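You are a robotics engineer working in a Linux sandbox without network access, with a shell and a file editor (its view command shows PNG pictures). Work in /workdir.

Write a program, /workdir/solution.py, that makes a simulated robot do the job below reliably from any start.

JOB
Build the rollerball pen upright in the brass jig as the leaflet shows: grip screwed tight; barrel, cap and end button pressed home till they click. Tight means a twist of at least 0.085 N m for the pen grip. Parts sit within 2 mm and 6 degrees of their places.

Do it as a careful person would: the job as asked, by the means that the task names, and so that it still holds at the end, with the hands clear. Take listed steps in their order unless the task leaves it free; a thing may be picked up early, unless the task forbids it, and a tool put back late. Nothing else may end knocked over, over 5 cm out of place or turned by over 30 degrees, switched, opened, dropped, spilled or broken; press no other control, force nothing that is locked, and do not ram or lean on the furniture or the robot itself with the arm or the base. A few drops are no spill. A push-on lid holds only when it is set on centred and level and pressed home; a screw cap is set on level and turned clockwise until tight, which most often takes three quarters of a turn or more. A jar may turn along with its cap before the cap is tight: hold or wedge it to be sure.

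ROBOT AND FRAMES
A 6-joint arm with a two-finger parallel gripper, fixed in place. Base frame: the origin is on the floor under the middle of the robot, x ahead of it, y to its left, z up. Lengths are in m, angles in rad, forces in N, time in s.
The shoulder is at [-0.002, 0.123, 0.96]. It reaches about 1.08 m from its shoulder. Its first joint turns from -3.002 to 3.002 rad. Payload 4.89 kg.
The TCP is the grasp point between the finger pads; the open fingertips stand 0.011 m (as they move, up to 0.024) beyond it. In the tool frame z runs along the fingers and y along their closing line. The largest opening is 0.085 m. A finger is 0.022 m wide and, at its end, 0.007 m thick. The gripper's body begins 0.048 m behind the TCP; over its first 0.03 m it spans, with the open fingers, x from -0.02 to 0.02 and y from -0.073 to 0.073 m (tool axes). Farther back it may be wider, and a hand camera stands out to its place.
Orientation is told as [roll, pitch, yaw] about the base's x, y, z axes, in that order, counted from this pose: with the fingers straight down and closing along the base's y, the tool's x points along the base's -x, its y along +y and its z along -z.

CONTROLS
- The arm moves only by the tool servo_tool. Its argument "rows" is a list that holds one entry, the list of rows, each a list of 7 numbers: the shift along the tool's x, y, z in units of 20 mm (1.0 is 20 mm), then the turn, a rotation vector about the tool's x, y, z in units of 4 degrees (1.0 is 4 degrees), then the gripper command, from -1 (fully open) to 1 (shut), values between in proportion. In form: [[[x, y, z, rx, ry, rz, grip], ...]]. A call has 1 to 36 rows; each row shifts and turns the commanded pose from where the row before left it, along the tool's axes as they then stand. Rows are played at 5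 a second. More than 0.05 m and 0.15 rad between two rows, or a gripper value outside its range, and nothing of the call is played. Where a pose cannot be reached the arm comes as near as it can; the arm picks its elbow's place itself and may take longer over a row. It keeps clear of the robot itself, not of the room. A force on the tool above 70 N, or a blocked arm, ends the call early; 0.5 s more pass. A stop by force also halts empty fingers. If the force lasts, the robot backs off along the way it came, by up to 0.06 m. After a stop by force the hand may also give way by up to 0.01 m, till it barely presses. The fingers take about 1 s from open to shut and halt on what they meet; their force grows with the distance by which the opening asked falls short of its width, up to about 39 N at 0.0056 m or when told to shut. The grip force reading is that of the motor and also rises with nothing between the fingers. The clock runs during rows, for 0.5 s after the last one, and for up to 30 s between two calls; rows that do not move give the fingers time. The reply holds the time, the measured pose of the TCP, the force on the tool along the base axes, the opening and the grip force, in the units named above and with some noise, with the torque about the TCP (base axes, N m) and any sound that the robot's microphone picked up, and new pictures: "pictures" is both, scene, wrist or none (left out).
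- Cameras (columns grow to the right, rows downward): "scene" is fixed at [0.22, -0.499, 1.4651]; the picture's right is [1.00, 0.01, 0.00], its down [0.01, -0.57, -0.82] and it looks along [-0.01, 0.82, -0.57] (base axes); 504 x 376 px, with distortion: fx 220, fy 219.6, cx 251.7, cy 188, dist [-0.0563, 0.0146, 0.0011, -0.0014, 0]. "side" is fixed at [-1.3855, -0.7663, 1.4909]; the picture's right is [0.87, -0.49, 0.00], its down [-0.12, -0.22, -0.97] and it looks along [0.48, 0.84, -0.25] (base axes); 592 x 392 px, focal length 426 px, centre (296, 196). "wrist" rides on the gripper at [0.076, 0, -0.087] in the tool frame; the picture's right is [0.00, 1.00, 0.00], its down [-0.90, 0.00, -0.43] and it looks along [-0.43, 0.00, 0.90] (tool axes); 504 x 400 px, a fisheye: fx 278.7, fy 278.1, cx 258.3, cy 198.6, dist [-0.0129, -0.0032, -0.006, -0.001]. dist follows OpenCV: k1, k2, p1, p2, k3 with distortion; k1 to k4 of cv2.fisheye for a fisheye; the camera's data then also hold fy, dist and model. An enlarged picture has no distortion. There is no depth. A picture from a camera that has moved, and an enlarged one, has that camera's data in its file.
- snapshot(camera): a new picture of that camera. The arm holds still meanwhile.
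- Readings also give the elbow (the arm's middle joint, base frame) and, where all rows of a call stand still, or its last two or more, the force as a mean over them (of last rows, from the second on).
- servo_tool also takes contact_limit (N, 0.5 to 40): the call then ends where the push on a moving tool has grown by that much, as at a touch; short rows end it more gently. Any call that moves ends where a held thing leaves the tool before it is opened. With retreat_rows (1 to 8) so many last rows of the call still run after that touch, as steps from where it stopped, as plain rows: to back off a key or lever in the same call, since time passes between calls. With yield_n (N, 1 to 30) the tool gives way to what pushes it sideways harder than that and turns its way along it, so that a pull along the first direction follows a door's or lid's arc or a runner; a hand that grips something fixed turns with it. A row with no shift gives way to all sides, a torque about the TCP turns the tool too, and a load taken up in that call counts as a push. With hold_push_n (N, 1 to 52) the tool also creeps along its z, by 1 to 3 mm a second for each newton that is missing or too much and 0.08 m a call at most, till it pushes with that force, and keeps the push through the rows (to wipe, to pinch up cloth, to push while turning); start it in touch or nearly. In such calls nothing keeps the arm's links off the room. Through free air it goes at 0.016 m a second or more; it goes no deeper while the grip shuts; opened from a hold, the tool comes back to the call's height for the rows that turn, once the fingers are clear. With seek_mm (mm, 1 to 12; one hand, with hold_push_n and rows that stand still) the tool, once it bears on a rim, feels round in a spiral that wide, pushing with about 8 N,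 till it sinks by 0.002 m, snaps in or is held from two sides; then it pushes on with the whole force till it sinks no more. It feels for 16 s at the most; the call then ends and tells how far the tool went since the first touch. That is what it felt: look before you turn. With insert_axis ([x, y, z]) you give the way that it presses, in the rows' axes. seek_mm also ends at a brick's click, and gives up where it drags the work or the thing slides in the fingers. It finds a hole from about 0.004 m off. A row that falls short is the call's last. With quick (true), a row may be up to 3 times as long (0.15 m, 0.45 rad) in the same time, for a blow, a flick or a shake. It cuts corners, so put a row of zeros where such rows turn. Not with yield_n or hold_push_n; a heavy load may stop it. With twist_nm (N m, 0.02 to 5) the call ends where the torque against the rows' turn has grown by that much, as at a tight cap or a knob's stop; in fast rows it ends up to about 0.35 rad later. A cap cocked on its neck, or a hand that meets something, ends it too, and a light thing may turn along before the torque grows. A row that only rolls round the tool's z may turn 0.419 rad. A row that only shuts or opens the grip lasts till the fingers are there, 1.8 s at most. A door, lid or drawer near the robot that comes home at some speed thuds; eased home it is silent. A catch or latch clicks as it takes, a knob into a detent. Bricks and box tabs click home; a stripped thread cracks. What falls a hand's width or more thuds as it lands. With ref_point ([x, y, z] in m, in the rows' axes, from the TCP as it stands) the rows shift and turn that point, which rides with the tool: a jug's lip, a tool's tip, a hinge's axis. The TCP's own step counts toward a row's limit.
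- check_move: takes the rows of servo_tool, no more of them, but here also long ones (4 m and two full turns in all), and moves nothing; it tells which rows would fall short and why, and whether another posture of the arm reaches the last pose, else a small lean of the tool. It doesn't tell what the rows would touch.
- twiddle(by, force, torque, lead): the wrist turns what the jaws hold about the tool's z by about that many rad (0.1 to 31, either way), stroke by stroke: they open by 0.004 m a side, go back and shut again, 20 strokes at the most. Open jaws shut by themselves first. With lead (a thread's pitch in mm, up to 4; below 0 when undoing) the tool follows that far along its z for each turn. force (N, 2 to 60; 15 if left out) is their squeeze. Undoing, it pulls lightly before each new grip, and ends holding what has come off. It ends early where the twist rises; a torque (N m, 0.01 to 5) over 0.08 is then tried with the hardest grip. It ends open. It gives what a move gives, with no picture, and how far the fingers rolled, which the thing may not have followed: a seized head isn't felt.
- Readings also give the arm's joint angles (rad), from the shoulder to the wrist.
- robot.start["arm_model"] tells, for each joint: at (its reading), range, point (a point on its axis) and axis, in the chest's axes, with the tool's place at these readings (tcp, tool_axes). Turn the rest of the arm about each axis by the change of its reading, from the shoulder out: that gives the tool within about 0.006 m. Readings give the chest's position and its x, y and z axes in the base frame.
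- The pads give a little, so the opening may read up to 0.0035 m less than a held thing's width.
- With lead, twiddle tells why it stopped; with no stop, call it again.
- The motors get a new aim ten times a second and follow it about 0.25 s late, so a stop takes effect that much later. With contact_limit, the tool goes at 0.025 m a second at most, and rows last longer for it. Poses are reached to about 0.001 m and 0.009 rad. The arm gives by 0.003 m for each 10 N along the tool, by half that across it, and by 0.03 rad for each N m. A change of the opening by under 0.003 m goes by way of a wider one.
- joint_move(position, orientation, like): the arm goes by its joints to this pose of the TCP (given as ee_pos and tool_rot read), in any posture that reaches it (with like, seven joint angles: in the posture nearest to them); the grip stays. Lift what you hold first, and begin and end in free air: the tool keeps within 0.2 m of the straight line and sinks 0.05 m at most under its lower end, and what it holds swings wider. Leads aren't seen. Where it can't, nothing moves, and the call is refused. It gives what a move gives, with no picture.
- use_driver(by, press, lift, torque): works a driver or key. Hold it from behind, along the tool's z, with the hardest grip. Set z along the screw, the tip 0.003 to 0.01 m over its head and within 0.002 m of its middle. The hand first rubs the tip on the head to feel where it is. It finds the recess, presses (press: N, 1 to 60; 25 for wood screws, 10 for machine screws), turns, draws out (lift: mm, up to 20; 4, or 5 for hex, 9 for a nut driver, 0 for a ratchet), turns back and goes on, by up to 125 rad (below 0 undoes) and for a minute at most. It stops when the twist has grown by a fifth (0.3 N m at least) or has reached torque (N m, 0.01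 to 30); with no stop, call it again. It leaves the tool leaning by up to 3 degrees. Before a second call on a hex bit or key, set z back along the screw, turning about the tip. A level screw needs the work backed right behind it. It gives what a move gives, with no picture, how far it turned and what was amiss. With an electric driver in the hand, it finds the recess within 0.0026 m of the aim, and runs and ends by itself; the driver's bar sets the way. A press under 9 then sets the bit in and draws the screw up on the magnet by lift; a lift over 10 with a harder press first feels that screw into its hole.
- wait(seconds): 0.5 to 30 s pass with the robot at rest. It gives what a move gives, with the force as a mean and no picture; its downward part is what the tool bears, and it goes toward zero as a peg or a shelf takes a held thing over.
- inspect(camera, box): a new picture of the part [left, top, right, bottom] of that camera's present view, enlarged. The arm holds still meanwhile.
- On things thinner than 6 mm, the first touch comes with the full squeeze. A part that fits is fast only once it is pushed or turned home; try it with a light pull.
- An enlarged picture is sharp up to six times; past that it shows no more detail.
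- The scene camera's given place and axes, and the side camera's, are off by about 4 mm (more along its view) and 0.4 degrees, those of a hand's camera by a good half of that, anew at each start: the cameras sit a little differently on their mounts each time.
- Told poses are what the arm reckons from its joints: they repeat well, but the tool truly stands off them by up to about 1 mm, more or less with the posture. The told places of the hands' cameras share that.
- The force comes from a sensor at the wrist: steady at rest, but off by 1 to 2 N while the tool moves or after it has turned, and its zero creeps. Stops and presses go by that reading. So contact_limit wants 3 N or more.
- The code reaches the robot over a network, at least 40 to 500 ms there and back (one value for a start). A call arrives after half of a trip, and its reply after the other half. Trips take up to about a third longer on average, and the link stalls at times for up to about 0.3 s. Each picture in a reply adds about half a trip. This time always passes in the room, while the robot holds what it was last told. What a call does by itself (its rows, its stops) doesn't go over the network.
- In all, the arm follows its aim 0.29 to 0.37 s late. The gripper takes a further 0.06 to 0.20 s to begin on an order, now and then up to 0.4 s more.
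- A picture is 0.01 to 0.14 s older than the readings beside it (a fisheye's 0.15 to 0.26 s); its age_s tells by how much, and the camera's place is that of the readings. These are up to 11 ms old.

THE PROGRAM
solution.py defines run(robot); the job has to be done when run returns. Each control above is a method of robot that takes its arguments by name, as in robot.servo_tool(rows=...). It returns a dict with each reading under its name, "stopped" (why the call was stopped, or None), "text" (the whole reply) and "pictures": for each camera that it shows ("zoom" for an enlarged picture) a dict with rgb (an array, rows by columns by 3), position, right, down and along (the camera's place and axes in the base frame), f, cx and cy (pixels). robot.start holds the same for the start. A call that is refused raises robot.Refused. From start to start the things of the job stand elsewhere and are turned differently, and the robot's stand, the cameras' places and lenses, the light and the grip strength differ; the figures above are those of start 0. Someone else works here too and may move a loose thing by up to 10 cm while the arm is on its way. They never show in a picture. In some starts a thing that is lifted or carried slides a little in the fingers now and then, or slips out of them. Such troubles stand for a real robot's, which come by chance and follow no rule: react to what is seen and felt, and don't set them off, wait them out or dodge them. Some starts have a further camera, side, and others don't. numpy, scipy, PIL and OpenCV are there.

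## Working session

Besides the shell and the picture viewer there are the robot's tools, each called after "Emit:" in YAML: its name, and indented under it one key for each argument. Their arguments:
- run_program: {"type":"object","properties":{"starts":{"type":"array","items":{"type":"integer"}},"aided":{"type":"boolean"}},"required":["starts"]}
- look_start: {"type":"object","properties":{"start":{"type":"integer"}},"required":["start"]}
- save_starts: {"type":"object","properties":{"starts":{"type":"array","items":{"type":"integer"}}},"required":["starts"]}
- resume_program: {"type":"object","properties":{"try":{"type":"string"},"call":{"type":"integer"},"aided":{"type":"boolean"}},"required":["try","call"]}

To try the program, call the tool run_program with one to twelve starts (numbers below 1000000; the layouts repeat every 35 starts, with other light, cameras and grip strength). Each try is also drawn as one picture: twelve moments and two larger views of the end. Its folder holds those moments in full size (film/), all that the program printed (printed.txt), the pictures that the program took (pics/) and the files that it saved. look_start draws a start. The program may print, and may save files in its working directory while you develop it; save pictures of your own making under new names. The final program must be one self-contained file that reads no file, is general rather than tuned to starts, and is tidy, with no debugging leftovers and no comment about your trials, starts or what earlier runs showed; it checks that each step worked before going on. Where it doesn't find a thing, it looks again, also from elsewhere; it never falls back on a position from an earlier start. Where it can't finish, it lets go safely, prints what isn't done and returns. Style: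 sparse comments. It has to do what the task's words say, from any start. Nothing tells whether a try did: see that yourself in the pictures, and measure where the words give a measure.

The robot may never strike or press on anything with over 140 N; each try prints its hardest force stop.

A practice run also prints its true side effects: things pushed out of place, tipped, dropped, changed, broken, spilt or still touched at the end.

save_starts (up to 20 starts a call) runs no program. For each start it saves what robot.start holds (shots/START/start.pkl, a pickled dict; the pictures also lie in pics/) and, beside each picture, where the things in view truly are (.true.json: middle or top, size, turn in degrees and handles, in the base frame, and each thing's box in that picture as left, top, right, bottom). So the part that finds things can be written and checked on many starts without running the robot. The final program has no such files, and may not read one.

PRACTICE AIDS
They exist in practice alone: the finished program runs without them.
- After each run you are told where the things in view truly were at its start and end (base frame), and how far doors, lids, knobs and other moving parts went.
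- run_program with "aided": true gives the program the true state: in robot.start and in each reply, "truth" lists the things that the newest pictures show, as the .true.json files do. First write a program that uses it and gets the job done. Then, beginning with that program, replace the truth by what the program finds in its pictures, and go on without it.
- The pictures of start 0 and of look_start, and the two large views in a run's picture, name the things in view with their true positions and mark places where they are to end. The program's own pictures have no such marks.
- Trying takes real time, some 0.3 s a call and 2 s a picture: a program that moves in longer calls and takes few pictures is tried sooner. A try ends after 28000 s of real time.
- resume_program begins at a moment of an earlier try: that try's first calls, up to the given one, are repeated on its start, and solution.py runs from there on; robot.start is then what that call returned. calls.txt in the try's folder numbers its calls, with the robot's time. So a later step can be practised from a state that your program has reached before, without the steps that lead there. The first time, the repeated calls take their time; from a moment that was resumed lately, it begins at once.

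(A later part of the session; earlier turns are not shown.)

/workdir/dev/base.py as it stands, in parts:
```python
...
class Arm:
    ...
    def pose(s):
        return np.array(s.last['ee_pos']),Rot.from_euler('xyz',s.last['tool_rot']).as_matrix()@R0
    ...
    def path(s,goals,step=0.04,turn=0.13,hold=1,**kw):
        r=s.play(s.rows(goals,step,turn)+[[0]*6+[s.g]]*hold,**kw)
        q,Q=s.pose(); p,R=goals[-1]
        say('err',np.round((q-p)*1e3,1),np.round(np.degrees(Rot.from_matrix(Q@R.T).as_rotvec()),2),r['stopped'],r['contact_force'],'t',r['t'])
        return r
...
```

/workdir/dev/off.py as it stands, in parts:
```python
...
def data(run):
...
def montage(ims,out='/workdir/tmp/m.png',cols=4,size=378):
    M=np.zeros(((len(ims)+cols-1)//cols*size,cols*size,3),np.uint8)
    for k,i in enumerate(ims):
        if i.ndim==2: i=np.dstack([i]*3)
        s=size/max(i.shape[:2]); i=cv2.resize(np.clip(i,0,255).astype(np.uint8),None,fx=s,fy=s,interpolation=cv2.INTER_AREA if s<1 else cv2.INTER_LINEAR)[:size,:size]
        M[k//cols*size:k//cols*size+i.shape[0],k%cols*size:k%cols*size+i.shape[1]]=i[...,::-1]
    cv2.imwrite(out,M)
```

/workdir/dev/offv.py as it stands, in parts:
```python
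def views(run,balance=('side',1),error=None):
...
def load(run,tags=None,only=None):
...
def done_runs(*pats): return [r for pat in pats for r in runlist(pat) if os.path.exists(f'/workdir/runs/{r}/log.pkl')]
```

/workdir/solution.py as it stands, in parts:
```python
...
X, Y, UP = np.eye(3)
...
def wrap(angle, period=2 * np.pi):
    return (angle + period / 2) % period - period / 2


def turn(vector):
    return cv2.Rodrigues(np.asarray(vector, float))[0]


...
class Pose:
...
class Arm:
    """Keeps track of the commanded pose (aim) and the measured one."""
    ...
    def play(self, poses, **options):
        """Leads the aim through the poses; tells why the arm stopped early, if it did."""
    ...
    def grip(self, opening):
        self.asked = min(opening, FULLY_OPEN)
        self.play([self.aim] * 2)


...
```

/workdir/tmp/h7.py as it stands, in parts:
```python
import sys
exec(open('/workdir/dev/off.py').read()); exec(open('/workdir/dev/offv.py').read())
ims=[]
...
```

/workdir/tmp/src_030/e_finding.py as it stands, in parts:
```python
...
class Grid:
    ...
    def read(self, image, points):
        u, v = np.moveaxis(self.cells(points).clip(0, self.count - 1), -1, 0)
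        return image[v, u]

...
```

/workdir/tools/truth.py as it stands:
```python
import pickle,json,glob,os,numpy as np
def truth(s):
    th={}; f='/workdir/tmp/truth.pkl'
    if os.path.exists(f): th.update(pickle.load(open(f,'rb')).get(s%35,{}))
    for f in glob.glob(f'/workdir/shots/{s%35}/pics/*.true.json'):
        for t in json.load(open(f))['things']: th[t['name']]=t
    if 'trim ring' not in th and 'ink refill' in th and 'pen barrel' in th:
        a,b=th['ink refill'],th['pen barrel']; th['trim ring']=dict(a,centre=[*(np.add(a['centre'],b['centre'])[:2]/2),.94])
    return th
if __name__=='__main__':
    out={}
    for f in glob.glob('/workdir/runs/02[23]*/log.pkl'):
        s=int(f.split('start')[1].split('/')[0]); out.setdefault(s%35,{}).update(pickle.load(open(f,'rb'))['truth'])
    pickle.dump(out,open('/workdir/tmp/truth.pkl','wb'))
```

View /workdir/tmp/m.png

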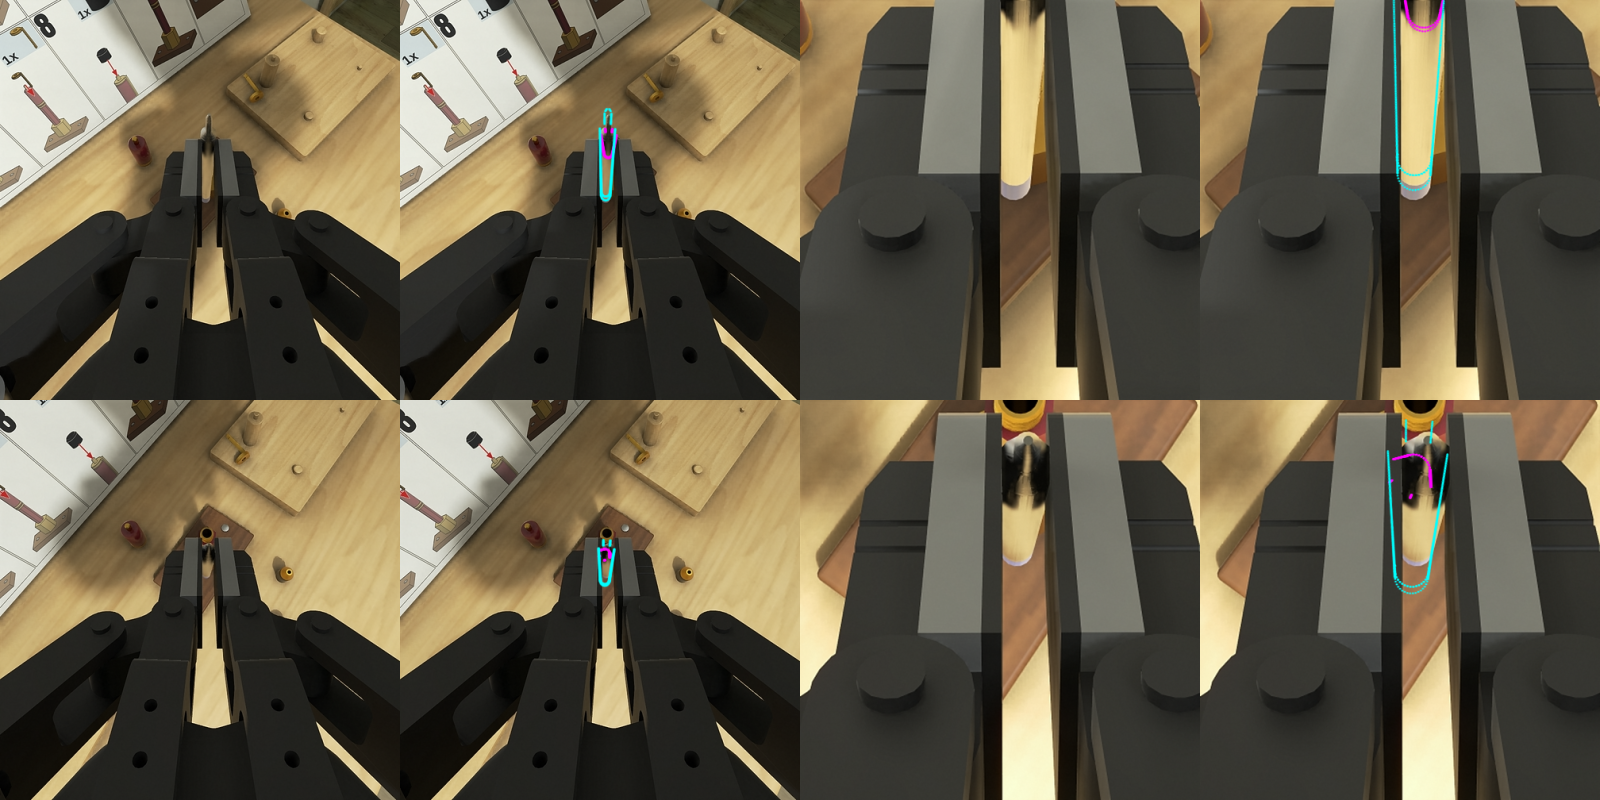

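```bash
cd /workdir && f() { sed -n "/== $2/,/== $3/p" runs/$1/say.txt | cut -c1-200 | sed 's/  */ /g' | awk '/descend [0-9.]+ 3.5 met/{n++; if(n>3){next}} !/descend [0-9.]+ 3.5 met/{n=0} {print}'; }; f 030_start144 clip 'end button'; echo; f 030_start164 clip 'zzz' | grep -v 'search_every'
```

```text
[371 922s v106] == clip
[371 922s v106] plan DETOUR 0.03 lean 0 -> 0 open 12.7
[374 931s v107] fit approach q 0.66 moved [-0. 0.7 -0. ] turn [-0.2 -0.2 -1.1] err [ 0.4 1.7 -1.5] tilt 87/90
[379 942s v107] picked w 3.8 miss [ 0.2 -0.5 1. ]
[381 949s v107] * servo_tool heard: thud stopped in row 15: the held thing left the tool; the commanded pose is now the measured one [-0.7, -0.7, 1.2]
[381 949s v107] MOVE RAISED a move ended early (stopped in row 15: the held thing left t goal [669.2 385.4 948.4] lean 0 roll -8 easy True miss [-22.9 -44.3 133. ] 1 q [ 18.8 24.3 0. 69.3 93.6
[381 949s v107] put_down RAISED Trouble('a move ended early (stopped in row 15: the held thing left the tool; the commanded pose is now the measured one)')
[383 952s v107] empty_hand
[387 963s v109] examine clip [643. 336.8 899. ] -> []
[395 980s v113] examine clip [574.5 214.3 907.7] -> ['clip']
[395 980s v113] search_everywhere
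[395 980s v113] find_again clip err [-2.5 -0.2 -1.2] tilt 91/90
[395 980s v113] plan DETOUR -0.13 lean 0 -> 0 open 8.7
[398 987s v114] fit approach q 0.66 moved [1.1 0.9 0. ] turn [-0.5 -0.2 2.1] err [-0.9 1. -2.1] tilt 92/90
[403 998s v114] picked w 3.8 miss [0. 0.5 0.8]
[407 1010s v114] descend 14.4 3.5 met foot [41.1 95.3 8.8] F [-0.6, -1.7, 1.2]
[410 1016s v114] put_down
[412 1019s v114] empty_hand
[417 1032s v116] examine clip [666.3 382.9 907.8] -> ['clip']
[417 1032s v116] search_everywhere
[417 1032s v116] find_again clip err [-2.2 0.8 0.8] tilt 90/90
[417 1032s v116] plan direct 0.2 lean -54 -> 36 open 26.3
[420 1039s v117] fit approach q 0.1 moved [-0.2 -0.6 -0. ] turn [-0.4 0. 0.5] err [-2.2 0.2 -1.5] tilt 90/90
[421 1043s v117] MOVE RAISED a move ended early (out of reach) goal [ 664.4 400. 1075.7] lean -54 roll -39 easy False miss [ -0.2 -2.3 -20.8] 0 q [ 35.4 67.9 0. 1.1 30.1 131.1 -38.9] t: 1
[422 1045s v117] MOVE RAISED a move ended early (out of reach) goal [ 664.2 397.7 1075.8] lean -54 roll -39 easy False miss [ -1. -0.8 -14.6] 0 q [ 35.4 67.5 0. 1.1 29.8 131.2 -39. ] t: 1
[423 1046s v117] MOVE RAISED a move ended early (out of reach) goal [ 663.2 396.9 1075.9] lean -54 roll -39 easy False miss [-0.8 -1.5 -7.8] 0 q [ 35.3 67. 0. 1.1 29.7 131.3 -39.3] t: 1046
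[425 1049s v117] MOVE RAISED a move ended early (out of reach) goal [ 656.7 367.9 1084.6] lean 14 roll -42 easy True miss [ 4.6 26.5 -9.9] 74 q [ 35.4 66.4 0. 1.1 29.4 131.4 -39.5] t: 1048.
[427 1053s v118] examine clip [664.7 383.8 907.7] -> ['clip']
[427 1053s v118] search_everywhere
[427 1053s v118] find_again clip err [ 1.9 4.1 -11. ] tilt 55/90
[427 1053s v118] plan direct 0.72 lean -54 -> 1 open 25.3
[430 1060s v119] fit approach q 0.03 moved [-0.1 0.3 -0. ] turn [ 0. -0. 1.4] err [ 2.1 4.4 -11. ] tilt 55/90
[433 1067s v119] picked w 17.8 miss [-0.1 -0.4 -0.2]
[436 1073s v120] fit fit_grasp q 0.06 moved [0.8 0.2 0.2] turn [ 0.3 0.3 -44.8] err [11.4 5.8 -2.8] tilt 0/37
[436 1073s v120] fit fit_grasp q 0.23 moved [-0.3 -0.1 1.2] turn [ 5. 7.4 -15.7] err [ 8.6 6.7 -1.5] tilt 9/37
[436 1073s v120] fit fit_grasp q 0.28 moved [-0.1 0.2 0.4] turn [0.1 0.3 1.9] err [ 8.4 6.9 -1.1] tilt 9/37
[438 1077s v121] fit fit_grasp q 0.31 moved [ 0. -0.1 -0. ] turn [0.2 0.1 2.4] err [ 5.8 8.3 -0.7] tilt 0/33
[438 1077s v121] fit fit_grasp q 0.37 moved [ 0.6 0.7 -8.7] turn [-0.7 0.8 3. ] err [ 6.2 8.9 -9.3] tilt 1/33
[438 1077s v121] fit fit_grasp q 0.45 moved [0.3 0.6 0.9] turn [-1.7 1.5 0.7] err [ 6.1 9. -8.3] tilt 3/33
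[440 1080s v122] fit fit_grasp q 0.47 moved [0. 0.1 0. ] turn [-0.1 0.3 -0.7] err [ 6.8 9.6 -7.6] tilt 0/30
[440 1080s v122] fit fit_grasp q 0.47 moved [ 0.7 0.7 -0.6] turn [-0.9 1.2 -0.5] err [ 7.1 10. -8.2] tilt 1/30
[440 1080s v122] fit fit_grasp q 0.48 moved [ 0.4 0.4 -0.6] turn [-0.3 0.3 -0.1] err [ 7.5 10.3 -8.8] tilt 2/30
[441 1080s v123] pen off [-0.5 0.4]
[445 1092s v123] descend 37.7 3.5 free foot [ -2.3 -1. 165.3] F [-0.6, -0.4, 1.7]
[447 1096s v123] descend 10.1 3.5 met foot [ -1.4 -0.2 164. ] F [-1.6, -2.0, 0.4]
[452 1104s v123] descend 11.1 3.5 met foot [ -0.9 -0.2 165. ] F [-1.1, -1.4, 0.7]
[457 1112s v123] descend 11.7 3.5 met foot [ -1.3 -0.4 164.5] F [-0.5, -0.6, 0.3]
[490 1172s v123] feel_in False
[494 1178s v124] fit fit_grasp q 0.4 moved [0.5 0.3 0.1] turn [ 0.5 -0.1 0.3] err [ 7.9 9.9 -10.8] tilt 0/31
[494 1178s v124] fit fit_grasp q 0.43 moved [0.5 0.5 2.5] turn [-1.3 1.5 1.1] err [ 7.4 9.6 -8.4] tilt 2/31
[494 1178s v124] fit fit_grasp q 0.45 moved [ 0.7 0.5 -0.6] turn [-0.8 0.6 -0.7] err [ 7.9 9.9 -9. ] tilt 3/31
[495 1178s v125] pen off [1.3 1.6]
[497 1186s v125] descend 36.8 3.5 free foot [ -0.3 0.1 165.4] F [0.0, 0.4, 0.4]
[501 1194s v125] descend 9.5 3.5 met foot [ 0.8 0.4 162.5] F [0.0, -0.7, 0.8]
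[505 1200s v125] descend 9.2 3.5 met foot [ 0.2 1.4 163. ] F [-1.0, -0.7, 0.6]
[508 1206s v125] descend 9.8 3.5 met foot [ 1.2 1. 162.7] F [-0.4, -2.7, 1.1]
[551 1282s v125] feel_in False
[555 1288s v126] fit fit_grasp q 0.38 moved [1.2 0.1 0.3] turn [3.1 3.1 5.1] err [ 9.6 10.1 -12.7] tilt 4/30
[555 1288s v126] fit fit_grasp q 0.4 moved [1.3 0.6 1. ] turn [2.7 4.7 7.7] err [ 9.2 10.4 -11.8] tilt 5/30
[555 1288s v126] fit fit_grasp q 0.43 moved [ 0.7 1.2 -0.3] turn [-1. 1.6 3. ] err [ 9.5 11.2 -12. ] tilt 7/30
[557 1292s v127] fit fit_grasp q 0.4 moved [ 0.1 0. -0. ] turn [0.6 0.2 0.7] err [ 11.1 8.3 -12.7] tilt 1/29
[557 1292s v127] fit fit_grasp q 0.38 moved [ 1.2 1.2 -0.4] turn [-0.9 2.7 2.7] err [ 11.6 9. -13.1] tilt 3/29
[557 1292s v127] fit fit_grasp q 0.41 moved [ 0.9 1. -0.9] turn [-0.7 1.3 1.8] err [ 12.1 9.7 -13.9] tilt 4/29
[558 1292s v128] pen off [1.6 1.5]
[561 1302s v128] descend 36.9 3.5 free foot [ -0.2 -0.2 164.3] F [0.6, 0.2, -0.9]
[564 1308s v128] descend 8.9 3.5 met foot [ 0.9 1.6 159.6] F [-0.3, -0.3, 0.9]
[569 1316s v128] descend 6.6 3.5 met foot [ 1. 1.6 159.7] F [-1.1, -0.3, 0.0]
[572 1321s v128] descend 6.6 3.5 met foot [ 1.6 2. 160.6] F [-0.7, -1.0, 1.2]
[580 1336s v128] descend 6.2 3.5 free foot [ 1.1 0.6 157.4] F [-1.0, -0.4, 2.2]
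[580 1336s v128] feel_in True
[581 1338s v128] descend 10.2 4.5 met foot [ -0.1 0.4 154.6] F [-1.2, -2.0, 0.9]
[582 1340s v128] * servo_tool heard: thud None [0.2, -1.5, 0.9]
[588 1350s v130] fit see_on_pen q 0.0 moved [-0.5 -0.5 -0.1] turn [-0. 0.1 -3.6] err [125.9 -44.7 125.9] tilt 0/90 stale
[593 1367s v132] fit see_on_pen q 0.0 moved [ 0.9 0.1 -0.4] turn [0. 0. 2.4] err [127.4 -44.2 125.6] tilt 0/90 stale
[593 1367s v132] on pen None yaw -0.1
[597 1380s v134] examine clip [625.2 287.6 899. ] -> []
[605 1400s v138] examine clip [505.7 346.6 907.7] -> ['clip']
[605 1400s v138] search_everywhere
[605 1400s v138] find_again clip err [-0.5 1.7 -1.8] tilt 89/90
[605 1400s v138] plan direct 0.21 lean -54 -> 35 open 26.9
[608 1408s v139] fit approach q 0.89 moved [-0.3 -0.3 -0. ] turn [-0.3 0.1 -0.1] err [-0.9 1.4 -1. ] tilt 90/90
[612 1416s v139] picked w 17.5 miss [ 0.1 0.1 -0.1]
[615 1424s v140] fit fit_grasp q 0.28 moved [-0.4 -0.4 0.5] turn [0.3 0.4 6.4] err [ 0.8 -1.8 1.9] tilt 1/1
[615 1424s v140] fit fit_grasp q 0.41 moved [-0.9 0.2 -2.5] turn [1. 0.4 9.8] err [ 0.3 -1.1 -1.1] tilt 1/1
[615 1424s v140] fit fit_grasp q 0.46 moved [-0.1 0.3 0.1] turn [-0. -0. 0.5] err [ 0.2 -0.9 -1. ] tilt 1/1
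[617 1428s v141] fit fit_grasp q 0.56 moved [-0.4 0. -0. ] turn [-0.1 -0. 0.2] err [-0.5 -1.6 -1.1] tilt 0/1
[617 1428s v141] fit fit_grasp q 0.56 moved [-0.4 0.1 -0. ] turn [-0.1 -0. 0.3] err [-0.5 -1.5 -1.1] tilt 0/1
[617 1428s v141] fit fit_grasp q 0.57 moved [-0. 0.1 0. ] turn [-0. 0. 0.1] err [-0.5 -1.5 -1. ] tilt 0/1
[618 1428s v142] pen off [ 2.5 -0.2]
[621 1437s v142] descend 37.3 3.5 free foot [ 0.7 -2.9 164.7] F [0.7, -0.6, 0.2]
[625 1445s v142] descend 8.5 3.5 met foot [ 2.1 -0.4 161. ] F [-0.3, 0.0, 0.6]
[630 1453s v142] descend 8.1 3.5 met foot [ 2.3 0.2 161.2] F [-0.5, 0.3, 1.2]
[635 1462s v142] descend 7.6 3.5 met foot [ 3.1 -1.2 160.4] F [0.7, 0.5, -0.7]
[638 1468s v142] descend 7.4 3.5 free foot [ 2.3 -1.2 156.2] F [0.2, 0.7, 0.6]
[638 1468s v142] feel_in True
[639 1471s v142] descend 9.0 4.5 met foot [ 2.2 -0.8 150.4] F [-0.7, -0.5, 0.9]
[646 1483s v144] fit see_on_pen q 0.57 moved [1.8 1.6 0.7] turn [-0.4 0.8 5.2] err [-0.9 1.2 -0.3] tilt 1/1
[646 1483s v144] on pen 0.7 yaw 5.2
[649 1490s v145] pen off [ 0.1 -0.8]
[658 1507s v145] turn_clip
[662 1514s v147] fit see_on_pen q 0.75 moved [0.6 1.7 0.9] turn [-0.7 0.4 1.8] err [-1.1 1.3 -0. ] tilt 1/1
[662 1514s v147] on pen 0.9 yaw 1.8
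[662 1514s v147] == end button

[244 624s v69] == clip
[244 624s v69] plan direct -0.19 lean 45 -> -41 open 24.3
[247 636s v70] fit approach q 0.72 moved [-0.3 -0.1 0. ] turn [-0.2 -0.1 -0.4] err [-0.3 -0.3 -0.2] tilt 86/87
[252 646s v70] !! MOVED end button [0.579, 0.279, 0.925] [0.575, 0.29, 0.908] 0 90 last seen 251
[252 646s v70] picked w 16.8 miss [ 0.2 -0.4 1. ]
[255 656s v71] fit fit_grasp q 0.25 moved [-1. -1.2 -0.1] turn [ 1. -0.3 -4.6] err [-2.7 1. 2.5] tilt 1/8
[255 656s v71] fit fit_grasp q 0.3 moved [-1.2 -1. -2.9] turn [ 1.6 1.1 -4.7] err [-3.4 1.4 -0.2] tilt 2/8
[255 656s v71] fit fit_grasp q 0.29 moved [-0.2 -0.2 0.6] turn [-0.1 0.6 1.3] err [-3.8 1.1 0.4] tilt 2/8
[257 659s v72] fit fit_grasp q 0.29 moved [-0.1 -0.7 -0.1] turn [0. 0.5 1.2] err [-2.3 0.3 1.8] tilt 1/8
[257 659s v72] fit fit_grasp q 0.28 moved [-0.2 -0.6 -1.5] turn [0.7 1. 0.6] err [-2.5 0.6 0.3] tilt 1/8
[257 659s v72] fit fit_grasp q 0.29 moved [-0. 0. -0.6] turn [-0.1 -0.6 4.1] err [-2.4 0.5 -0.3] tilt 1/8
[258 659s v73] pen off [ 0.3 -0.2]
[263 671s v73] descend 37.6 3.5 free foot [ -2.5 -0.7 164.8] F [-0.3, -0.1, 0.8]
[266 676s v73] descend 9.3 3.5 met foot [ 0.2 -0.4 164. ] F [0.0, 0.2, -0.1]
[271 684s v73] descend 10.0 3.5 met foot [ 0.4 0.3 164.1] F [-0.1, 0.1, 0.8]
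[274 690s v73] descend 10.7 3.5 met foot [ 0.8 -0.4 164.1] F [-0.2, -0.3, 0.7]
[323 772s v73] feel_in False
[327 778s v74] fit fit_grasp q 0.25 moved [-0.4 0.2 -0.1] turn [ 0.1 0.5 -0.1] err [-1.6 0.9 -0.7] tilt 0/6
[327 778s v74] fit fit_grasp q 0.26 moved [-0.4 0.4 -1.6] turn [0.5 2.2 0. ] err [-2.2 1.1 -2.1] tilt 2/6
[327 778s v74] fit fit_grasp q 0.27 moved [ 0.1 -0. 0.4] turn [ 0.2 0.7 -0.4] err [-2.3 1.2 -1.7] tilt 3/6
[328 778s v75] pen off [2.4 0.8]
[331 786s v75] descend 36.5 3.5 free foot [ 0.2 -0.3 164.7] F [0.0, 0.1, 0.9]
[334 792s v75] descend 8.6 3.5 met foot [ 2.4 0.8 160.7] F [-1.2, 0.0, 1.2]
[339 800s v75] descend 7.2 3.5 met foot [ 2.5 1.9 160.9] F [-1.4, 0.3, 1.1]
[344 809s v75] descend 7.4 3.5 met foot [ 2.6 0.4 160.2] F [-0.6, 0.0, 0.3]
[347 815s v75] descend 7.1 3.5 free foot [ 2.7 0.8 156.4] F [-2.7, -0.6, 1.8]
[347 815s v75] feel_in True
[348 818s v75] descend 9.2 4.5 met foot [ 2.5 0.8 151.1] F [-0.9, -1.2, 0.8]
[355 831s v77] fit see_on_pen q 0.54 moved [2.7 1.1 0.8] turn [ -0.1 0.6 -21. ] err [-1. -0.7 0.3] tilt 1/1
[355 831s v77] on pen 0.8 yaw -50.9
[358 838s v78] pen off [0.5 1. ]
[367 856s v78] turn_clip
[371 863s v80] fit see_on_pen q 0.53 moved [1. 1.8 1.4] turn [ -0.6 0.6 -14.5] err [-1.5 -0.8 0.9] tilt 1/1
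[371 863s v80] on pen 1.4 yaw -14.5
[374 870s v81] pen off [-0.4 1. ]
[382 885s v81] turn_clip
[386 892s v83] fit see_on_pen q 0.55 moved [-0.6 2.4 1.6] turn [ -0.3 -0.2 -12. ] err [-0.8 -0.2 1.1] tilt 0/1
[386 892s v83] on pen 1.6 yaw -12.0
[386 892s v83] plan direct 0.97 lean 0 -> 0 open 27.6
[389 900s v84] fit approach q 0.74 moved [-0.8 2.6 0. ] turn [-0.4 -0.1 -0.4] err [-1.1 -0. 1.1] tilt 0/1
[389 900s v84] plan direct 0.97 lean 0 -> 0 open 27.7
[392 904s v85] fit approach q 0.72 moved [ 0.1 -0.1 0. ] turn [-0.5 -0.3 -0.4] err [-0.9 -0.2 1.1] tilt 1/1
[397 913s v85] picked w 17.6 miss [-0.4 -0.4 -0.2]
[401 919s v86] fit fit_grasp q 0.93 moved [ 0. -0.1 -0. ] turn [-0.7 -0.4 -1.6] err [-1. -0.7 0.6] tilt 1/1
[401 919s v86] fit fit_grasp q 0.94 moved [ 0.3 0.2 -0.5] turn [-0.9 -0.2 -1.7] err [-0.8 -0.5 0.2] tilt 1/1
[401 919s v86] fit fit_grasp q 0.93 moved [ 0.1 0.1 -0.1] turn [-0.1 0.1 -0. ] err [-0.7 -0.5 0.1] tilt 1/1
[402 919s v87] pen off [-0.4 2.2]
[404 927s v87] descend 36.7 3.5 free foot [ -2.1 0.6 164.8] F [-0.4, 0.3, 0.2]
[408 936s v87] descend 9.0 3.5 free foot [ -0.9 1.8 156.3] F [0.2, 0.5, -0.3]
[408 936s v87] feel_in True
[409 938s v87] descend 9.2 4.5 met foot [ -0.9 2.2 151.7] F [-0.2, -0.1, 0.3]
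[416 950s v89] fit see_on_pen q 0.61 moved [-0.8 2.1 1.3] turn [-0.6 0.2 1.6] err [-1. 0.2 0.8] tilt 1/1
[416 950s v89] on pen 1.3 yaw 1.8
[416 950s v89] == end button
[416 950s v89] plan direct 0.61 lean 0 -> 0 open 23.9
[419 959s v90] fit approach q 0.0 moved [ 0.5 -2.6 -0. ] turn [-0. -0. 0.] err [ 3.6 -13.6 16.5] tilt 0/90
[424 971s v92] examine end button [578.1 279. 917.5] -> ['end button']
[424 971s v92] find_again end button err [-0.8 -0.9 -0.2] tilt 90/90
[424 971s v92] plan RAISED Trouble('the end button cannot be reached')
[426 975s v92] empty_hand
[430 983s v94] examine end button [576.9 282.6 907.8] -> ['end button']
[430 983s v94] find_again end button err [-1.1 -0.4 0.2] tilt 88/90
[430 983s v94] plan DETOUR -0.5 lean 0 -> 0 open 20.4
[433 992s v95] fit approach q 0.24 moved [ 0.1 -0.5 -0. ] turn [-0.1 -0. -0.3] err [-1. -1. -0.3] tilt 88/90
[436 999s v95] picked w 15.6 miss [ 0.9 0.2 -0.5]
[439 1010s v95] descend 14.1 3.5 free foot [63.3 88.2 8.3] F [0.5, 0.4, 2.0]
[442 1015s v95] put_down
[444 1018s v95] empty_hand
[449 1029s v97] examine end button [830. 374.2 907.9] -> ['end button']
[449 1029s v97] find_again end button err [-0.9 -0.4 0.2] tilt 90/90
[449 1029s v97] plan direct -0.45 lean -36 -> 54 open 23.9
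[452 1036s v98] fit approach q 0.39 moved [0.3 0.2 0. ] turn [0. 0.1 0.3] err [-0.6 -0.3 -0.5] tilt 90/90
[458 1052s v98] picked w 15.6 miss [0. 0. 0.9]
[461 1063s v99] fit fit_grasp q 0.7 moved [ 0.1 -1. -0.7] turn [ 0.4 -0.5 -0. ] err [ 0.1 -0.7 0.2] tilt 1/2
[461 1063s v99] fit fit_grasp q 0.78 moved [-1. -1.3 -0.7] turn [ 1.5 -1.1 0. ] err [-1. -1. 0.3] tilt 2/2
[461 1063s v99] fit fit_grasp q 0.81 moved [-0.9 -0.3 -0. ] turn [0.4 0.1 0. ] err [-1.9 -1.3 0.3] tilt 2/2
[462 1063s v100] pen off [0.3 2.6]
[467 1073s v100] descend 7.9 3.5 free foot [ 0.1 2.4 164.5] F [0.6, 0.2, 0.2]
[468 1077s v100] descend 8.5 3.5 free foot [ 0.4 2.3 156.5] F [-0.6, -0.1, 0.7]
[468 1077s v100] feel_in True
[469 1080s v100] * servo_tool heard: snap None [0.1, -0.7, 13.0]
[469 1080s v100] descend 8.8 16 free foot [ 0.3 1.8 155.5] F [0.1, -0.7, 13.0]
[471 1083s v100] * servo_tool heard: pop None [-0.5, -0.5, 0.1]
[477 1094s v102] fit see_on_pen q 0.68 moved [-1.1 1.9 2.3] turn [-0.2 -0. -0. ] err [-0.4 -0. -0.2] tilt 0/1
[477 1094s v102] on pen 2.3 yaw -0.0
[481 1108s v102] * servo_tool heard: snap stopped in row 28: [0.9, -0.5, 3.8]
[481 1108s v102] descend met 35 [0.9, -0.5, 3.8]
[481 1108s v102] press_on 35 -2.2
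[487 1118s v104] fit see_on_pen q 0.6 moved [-1. 1.7 1.3] turn [ 0. 0. -0.] err [-1.4 -0.2 0.9] tilt 0/1
[487 1118s v104] on pen 1.3 yaw -0.0
[489 1122s v104] empty_hand
[490 1123s v104] end cpu 73
```

```bash
cd /workdir && export OMP_NUM_THREADS=1 OPENBLAS_NUM_THREADS=1; python3 - <<'E'
exec(open('/workdir/dev/off.py').read()); exec(open('/workdir/dev/offv.py').read())
D=data('030_start146'); ims=[]
for i,e in enumerate(D['log'][:20]):
    im=e['pic']['rgb'].copy(); cv2.putText(im,f"{i+1} {e['tag']}",(4,24),cv2.FONT_HERSHEY_SIMPLEX,.9,(0,255,0),2); ims.append(im)
montage(ims,cols=5,size=300)
E
```

```text
(no output)
```

View /workdir/tmp/m.png

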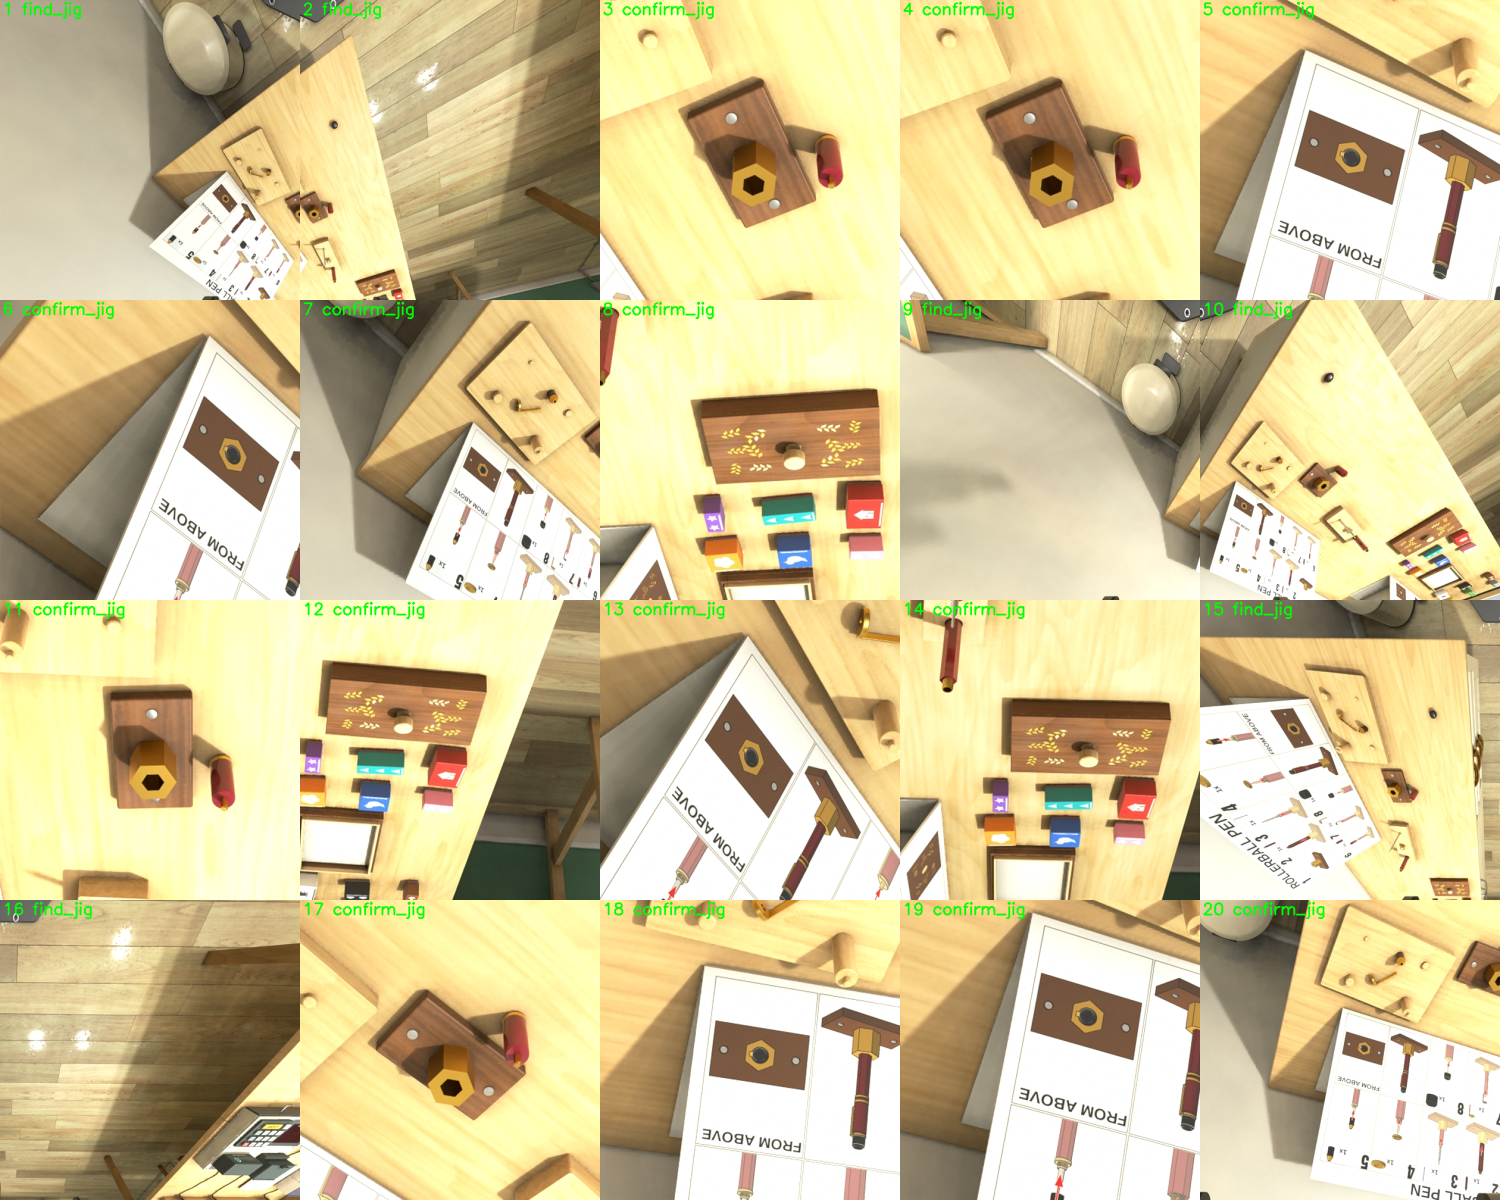

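```bash
cd /workdir && export OMP_NUM_THREADS=1 OPENBLAS_NUM_THREADS=1; cat > tmp/g1.py <<'E'
exec(open('/workdir/dev/off.py').read()); exec(open('/workdir/dev/offv.py').read())
def first(run,n):
    out=[]
    with open(f'/workdir/runs/{run}/views.pkl','rb') as f:
        while f.peek(1) and len(out)<n: out.append(pickle.load(f))
    return out
for run in done_runs('027*','028*','030*'):
    if not os.path.exists(f'/workdir/runs/{run}/views.pkl'): continue
    L=first(run,30); e=L[2]; g=L[-1]['gain']; px=e['pic']['rgb'].reshape(-1,3)
    clip=[round(float((l['pic']['rgb'][...,0]>250).mean()),2) for l in L[0:30:3]]
    print(run,'gain/g',(g/g[1]).round(2),'median',np.median(px,0),'clipped',clip)
E
python3 tmp/g1.py
```

```text
028_start140 gain/g [1.03 1.   1.02] median [218. 191. 123.] clipped [0.0, 0.0, 0.0, 0.0, 0.0, 0.1, 0.0, 0.0, 0.0, 0.0]
028_start142 gain/g [1.02 1.   0.94] median [223. 193. 132.] clipped [0.0, 0.0, 0.0, 0.0, 0.0, 0.0, 0.0, 0.0, 0.0, 0.0]
028_start145 gain/g [0.94 1.   1.1 ] median [224. 179. 107.] clipped [0.0, 0.01, 0.04, 0.0, 0.45, 0.38, 0.0, 0.31, 0.28, 0.0]
028_start152 gain/g [1. 1. 1.] median [219. 186. 120.] clipped [0.02, 0.0, 0.0, 0.17, 0.52, 0.08, 0.13, 0.0, 0.72, 0.0]
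028_start154 gain/g [1.04 1.   0.94] median [238. 216. 154.] clipped [0.06, 0.5, 0.01, 0.13, 0.09, 0.05, 0.26, 0.18, 0.43, 0.0]
028_start160 gain/g [0.96 1.   1.  ] median [243. 202. 136.] clipped [0.02, 0.02, 0.34, 0.01, 0.04, 0.19, 0.09, 0.01, 0.53, 0.1]
028_start164 gain/g [0.98 1.   1.01] median [186. 156. 102.] clipped [0.0, 0.0, 0.0, 0.03, 0.0, 0.0, 0.0, 0.0, 0.0, 0.0]
028_start172 gain/g [1.02 1.   0.99] median [179. 154. 101.] clipped [0.0, 0.0, 0.0, 0.0, 0.0, 0.0, 0.0, 0.0, 0.0, 0.0]
030_start144 gain/g [1.03 1.   0.99] median [212. 185. 122.] clipped [0.02, 0.0, 0.02, 0.0, 0.01, 0.05, 0.0, 0.13, 0.02, 0.0]
030_start146 gain/g [0.92 1.   1.02] median [255. 254. 170.] clipped [0.11, 0.78, 0.31, 0.56, 0.45, 0.08, 0.44, 0.43, 0.09, 0.58]
030_start148 gain/g [1.01 1.   1.02] median [157. 134.  86.] clipped [0.0, 0.0, 0.0, 0.0, 0.0, 0.0, 0.0, 0.0, 0.0, 0.0]
030_start149 gain/g [1.05 1.   0.91] median [244. 222. 165.] clipped [0.02, 0.0, 0.0, 0.03, 0.0, 0.07, 0.11, 0.0, 0.0, 0.77]
030_start152 gain/g [1. 1. 1.] median [219. 186. 120.] clipped [0.02, 0.0, 0.0, 0.16, 0.52, 0.08, 0.12, 0.0, 0.19, 0.0]
030_start164 gain/g [0.98 1.   1.01] median [186. 156. 102.] clipped [0.0, 0.0, 0.0, 0.03, 0.0, 0.0, 0.0, 0.0, 0.0, 0.0]
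030_start166 gain/g [0.99 1.   0.97] median [184. 155. 104.] clipped [0.0, 0.0, 0.0, 0.0, 0.0, 0.0, 0.0, 0.0, 0.0, 0.0]
030_start167 gain/g [0.97 1.   0.97] median [242. 205. 145.] clipped [0.0, 0.18, 0.0, 0.25, 0.0, 0.6, 0.27, 0.06, 0.25, 0.6]
```

```bash
cd /workdir && for r in 028_start1{40,42,45,52,54,60,72} 030_start1{48,49,52,66,67}; do echo "## $r"; sed -n "/== clip/,/== end/p" runs/$r/say.txt | grep -E 'plan |on pen|turn_clip|picked|left the|feel_in' | sed 's/^\[[^]]*\] *//; s/miss.*//; s/open.*//; s/stopped in row.*held thing/held/; s/; the comm.*//' | tr '\n' '|' | sed 's/  */ /g'; echo; done
```

```text
## 028_start140
plan DETOUR -0.0 lean -18 -> -18 |picked w 17.7 |plan direct 0.16 lean -54 -> 33 |picked w 19.1 |feel_in True|on pen 0.8 yaw -128.9|turn_clip|on pen 0.8 yaw -10.7|turn_clip|on pen 1.2 yaw -0.5|
## 028_start142
plan direct 0.62 lean 45 -> -2 |picked w 20.1 |feel_in False|feel_in True|on pen 1.1 yaw -13.0|turn_clip|on pen 0.6 yaw -0.6|
## 028_start145
plan DETOUR -0.05 lean 0 -> 0 |picked w 19.6 |plan direct 0.25 lean -54 -> 34 |picked w 19.2 |feel_in False|feel_in False|feel_in False|plan direct 0.05 lean -45 -> 41 |picked w 19.2 |feel_in False|feel_in False|feel_in True|on pen 1.4 yaw -153.5|turn_clip|on pen 1.1 yaw -94.2|turn_clip|on pen 0.5 yaw -11.8|turn_clip|on pen 0.8 yaw -2.1|
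## 028_start152
plan direct -0.03 lean 45 -> -41 |plan direct -0.02 lean 45 -> -41 |picked w 19.2 |feel_in True|on pen 0.9 yaw -25.5|turn_clip|on pen 1.0 yaw 0.7|
## 028_start154
plan DETOUR -0.01 lean 9 -> 9 |picked w 3.8 |plan direct 0.21 lean -54 -> 33 |picked w 19.2 |feel_in True|on pen 1.2 yaw -141.9|turn_clip|on pen 1.2 yaw -96.5|turn_clip|on pen 0.5 yaw -19.9|turn_clip|on pen 0.8 yaw 0.1|
## 028_start160
plan direct 0.12 lean 45 -> -43 |plan direct 0.12 lean 45 -> -42 |picked w 19.6 |feel_in True|on pen 0.6 yaw -37.3|turn_clip|on pen 0.9 yaw -0.1|
## 028_start172
plan DETOUR -0.06 lean 0 -> 0 |picked w 4.2 |plan direct 0.28 lean -54 -> 34 |picked w 17.5 |feel_in True|on pen 0.8 yaw -22.2|turn_clip|on pen 0.7 yaw -0.3|
## 030_start148
plan DETOUR -0.17 lean 0 -> 0 |picked w 4.0 |plan direct 0.2 lean 36 -> -50 |picked w 16.8 |feel_in True|on pen 0.1 yaw -45.6|turn_clip|on pen 0.4 yaw 0.3|
## 030_start149
plan direct 0.35 lean 45 -> -42 |picked w 19.2 |feel_in True|on pen 1.0 yaw 1.9|
## 030_start152
plan direct 0.05 lean 45 -> -41 |picked w 19.2 |feel_in True|on pen 0.7 yaw -36.2|turn_clip|on pen 0.8 yaw -8.1|turn_clip|on pen 0.9 yaw -0.1|
## 030_start166
plan DETOUR 0.05 lean 9 -> 9 |picked w 17.3 |plan direct 0.32 lean 36 -> -51 |picked w 16.8 |plan direct 0.24 lean 36 -> -51 |picked w 16.8 |feel_in True|on pen 0.7 yaw -16.9|* servo_tool held left the tool|turn_clip|on pen 1.0 yaw -17.9|turn_clip|on pen 0.8 yaw -1.3|
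## 030_start167
plan RAISED Trouble('the clip cannot be reached')|plan direct -0.12 lean -54 -> 36 |picked w 17.5 |feel_in True|on pen 0.6 yaw -173.8|turn_clip|on pen 0.5 yaw -54.9|turn_clip|on pen 0.5 yaw -0.1|
```

```bash
cd /workdir && export OMP_NUM_THREADS=1 OPENBLAS_NUM_THREADS=1; python3 - <<'E'
exec(open('/workdir/dev/off.py').read()); exec(open('/workdir/dev/offv.py').read())
for run in ['028_start140','028_start145','028_start154','030_start164','030_start166','030_start167','030_start152']:
    D=data(run); last=None; out=[]
    for i,e in enumerate(D['log']):
        if e['tag']=='see_on_pen' and e['part'] in('grip','cap','clip','end button'):
            T={t['name']:t for t in e['truth']}
            if i==len(D['log'])-1 and run.endswith('140'): print(T['pen cap'])
            key=[k for k in T['pen barrel'] if 'turn' in k or 'yaw' in k][0] if 'pen barrel' in T else None
            row=(e['part'][:4],*[T[n].get('turn_deg',T[n].get('yaw',T[n].get('turn'))) if n in T else None for n in('pen barrel','pen grip','pen cap','pocket clip')])
            if row!=last: out.append(row)
            last=row
    print(run,*out)
E
```

```text
{'name': 'pen cap', 'centre': [0.24, 0.795, 1.033], 'size': [0.018, 0.018, 0.057], 'yaw': -32.0, 'tilt': 0, 'foot_top_z': [1.004, 1.061], 'call': 381}
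028_start140 ('grip', -90.0, -162.0, 4.0, 84.0) ('grip', -94.0, -179.0, 4.0, 84.0) ('cap', -94.0, -179.0, -32.0, 84.0) ('clip', -94.0, -179.0, -32.0, 142.0) ('clip', -94.0, -179.0, -32.0, -102.0) ('clip', -94.0, -179.0, -32.0, -92.0) ('end ', -94.0, -179.0, -32.0, -92.0)
028_start145 ('grip', 165.0, -108.0, -135.0, 67.0) ('grip', 163.0, -130.0, -135.0, 67.0) ('cap', 163.0, -130.0, -142.0, 67.0) ('clip', 165.0, -128.0, -140.0, 73.0) ('clip', 165.0, -126.0, -97.0, 132.0) ('clip', 167.0, -121.0, -52.0, -148.0) ('clip', 167.0, -121.0, -52.0, -136.0) ('end ', 167.0, -121.0, -52.0, -136.0)
028_start154 ('grip', -134.0, 84.0, 18.0, 12.0) ('grip', -138.0, 4.0, 18.0, 12.0) ('cap', -137.0, 4.0, 18.0, 12.0) ('clip', -137.0, 4.0, 18.0, 83.0) ('clip', -137.0, 5.0, 37.0, 130.0) ('clip', -136.0, 8.0, 75.0, -154.0) ('clip', -136.0, 8.0, 75.0, -134.0) ('end ', -136.0, 8.0, 75.0, -134.0)
030_start164 ('grip', -134.0, -77.0, -156.0, 15.0) ('grip', -137.0, -91.0, -156.0, 15.0) ('cap', -137.0, -91.0, 78.0, 15.0) ('clip', -135.0, -90.0, 79.0, 174.0) ('clip', -135.0, -87.0, 98.0, -151.0) ('clip', -135.0, -87.0, 101.0, -149.0) ('clip', -135.0, -87.0, 101.0, -135.0) ('end ', -135.0, -87.0, 101.0, -136.0)
030_start166 ('grip', 164.0, -107.0, 22.0, 72.0) ('grip', 161.0, -128.0, 22.0, 72.0) ('cap', 161.0, -128.0, 29.0, 72.0) ('clip', 161.0, -127.0, 29.0, -153.0) ('clip', 162.0, -127.0, 32.0, -154.0) ('clip', 162.0, -127.0, 32.0, -137.0) ('end ', 162.0, -127.0, 32.0, -137.0)
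030_start167 ('grip', -135.0, 134.0, 118.0, -113.0) ('grip', -139.0, 104.0, 118.0, -113.0) ('cap', -139.0, 104.0, 45.0, -113.0) ('clip', -139.0, 104.0, 45.0, 56.0) ('clip', -139.0, 104.0, 45.0, 171.0) ('clip', -139.0, 104.0, 45.0, -135.0) ('end ', -139.0, 104.0, 45.0, -135.0)
030_start152 ('grip', -76.0, 147.0, 12.0, -60.0) ('grip', -79.0, 127.0, 12.0, -60.0) ('cap', -79.0, 127.0, 18.0, -60.0) ('clip', -79.0, 127.0, 18.0, -170.0) ('clip', -78.0, 128.0, 31.0, -144.0) ('clip', -78.0, 128.0, 31.0, -136.0) ('end ', -78.0, 128.0, 30.0, -137.0)
```

```bash
cd /workdir && grep -nE 'twiddle|screw|on pen|turn_clip|picked|==' runs/030_start167/say.txt | sed -n '9,40p' | cut -c1-170; sed -n '183,200p' runs/030_start167/calls.txt | cut -c1-160
```

```text
62:[151 316s v53]  on pen 0.7 yaw 0.0
63:[151 316s v53] == grip
66:[159 332s v54]  picked w 13.6 miss [-0.4 -0.4 -0.1]
77:[183 373s v58]  on pen 3.6 yaw -0.0
79:[191 428s v59]      twiddle 12.008 [0.6616, 0.322, 1.0322] [-0.36, 0.04, -0.01]
80:[192 473s v59]      * twiddle  the twist at the wrist rose to the torque asked for [0.4, 0.5, 0.5]
81:[192 473s v59]      twiddle 6.685 [0.6615, 0.3218, 1.0315] [-0.06, 0.07, -0.03]
82:[194 476s v59]  screw
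84:[198 483s v61]  on pen 0.5 yaw 0.0
85:[198 483s v61] == cap
88:[207 503s v62]  picked w 17.5 miss [-0.1 -0.3 -0.4]
97:[228 549s v65]  picked w 17.1 miss [-0.3  0.6  0.2]
108:[247 586s v69]  on pen 0.2 yaw 0.0
109:[247 586s v69] == clip
117:[262 624s v72]  picked w 17.5 miss [-1.  -0.3  0.6]
130:[283 663s v77]  on pen 0.6 yaw -173.8
132:[293 685s v78]  turn_clip
134:[297 693s v80]  on pen 0.5 yaw -54.9
136:[307 712s v81]  turn_clip
138:[311 718s v83]  on pen 0.5 yaw -0.1
139:[311 718s v83] == end button
142:[319 734s v84]  picked w 15.7 miss [ 0.4 -0.1  0.7]
153:[340 768s v88]  on pen 0.8 yaw 0.0
183 373.1 s inspect
184 374.8 s servo_tool
185 378.7 s servo_tool
186 378.8 s inspect
187 380.2 s servo_tool
188 381.4 s servo_tool
189 382.7 s servo_tool
190 386.4 s servo_tool
191 427.6 s twiddle
192 472.8 s twiddle
193 475.0 s servo_tool
194 476.3 s servo_tool
195 478.6 s servo_tool
196 478.7 s inspect
197 482.6 s servo_tool
198 482.7 s inspect
199 488.6 s servo_tool
200 492.1 s servo_tool
```

```bash
cd /workdir && cat > dev/r31.py <<'E'
def run(robot):
    np.set_printoptions(precision=3, suppress=True)
    arm = Arm(robot); log = open('say.txt', 'w'); last = {}
    note = arm.note
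    def note2(r): last.clear(); last.update(r); return note(r)
    arm.note = note2
    def yaws():
        T = {t['name']: t for t in robot.snapshot(camera='wrist')['truth']}
        return [T[n]['yaw'] if n in T else None for n in ('pen barrel', 'pen grip')]
    arm.asked = arm.opening; arm.play([arm.aim] * 3); t0 = last['torque'][2]; print('open', last['torque'], yaws(), file=log)
    arm.grip(0.0); P0 = arm.pose; print('shut', last['torque'], arm.opening, file=log)
    def go(deg):
        st = arm.play([Pose(arm.aim.p, turn(UP * np.radians(deg / 2)) @ arm.aim.R), *[Pose(arm.aim.p, turn(UP * np.radians(deg)) @ arm.aim.R)] * 4])
        print(deg, 'hand', round(np.degrees(wrap(arm.pose.yaw - P0.yaw)), 1), 'tz', round(last['torque'][2] - t0, 3), yaws(), last['text'].partition('heard:')[2][:30], st, file=log, flush=True)
    for d in [-3] * 4 + [3] * 9 + [-3] * 10 + [-5] * 12: go(d)
E
cat src/*.py dev/r31.py > solution.py
```

```text
(no output)
```

Emit:
resume_program:
  try: "030_start167"
  call: 192
  aided: true

```text
start 167: the program ran to its end; ended at 539 s after 73 calls; force stops 0; side effects: pen grip is still touched; picture: runs/031_start167/film.png
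truly, at the start (base frame, m): ink refill middle [0.621, 0.464, 0.967], turned -133.0 degrees; trim ring middle [0.662, 0.508, 0.94], turned -133.0 degrees; pocket clip middle [0.446, 0.174, 0.926], turned -113.0 degrees; pen barrel middle [0.703, 0.551, 0.955], turned -133.0 degrees; pen grip middle [0.466, 0.144, 0.915], turned 65.0 degrees; pen cap middle [0.728, 0.392, 0.909], turned 118.0 degrees; end button middle [0.421, 0.276, 0.925], turned -83.0 degrees; peg board middle [0.463, 0.245, 0.934], turned -131.0 degrees
truly, at the end (base frame, m): ink refill middle [0.661, 0.323, 0.978], turned -150.0 degrees; trim ring middle [0.661, 0.323, 1.002], turned -148.0 degrees; pocket clip middle [0.446, 0.174, 0.926], turned -113.0 degrees; pen barrel middle [0.661, 0.322, 0.961], turned -141.0 degrees; pen grip middle [0.661, 0.322, 1.019], turned 87.0 degrees; pen cap middle [0.728, 0.392, 0.909], turned 118.0 degrees; end button middle [0.421, 0.276, 0.925], turned -83.0 degrees; leaflet middle [0.767, 0.203, 1.033], turned -136.0 degrees; pen parts block middle [0.662, 0.508, 0.922], turned -133.0 degrees; peg board middle [0.463, 0.245, 0.934], turned -131.0 degrees; top drawer middle [0.654, 0.336, 0.779], slid to 0.0 (shut 0.0, open 0.475); second drawer middle [0.654, 0.336, 0.635], slid to 0.0 (shut 0.0, open 0.475)
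truly, parts that move: top drawer slides from 0 (shut) to 475 (open) mm: 0 at the start, 0 to 0 on the way, 0 at the end; second drawer slides from 0 (shut) to 475 (open) mm: 0 at the start, 0 to 0 on the way, 0 at the end
```

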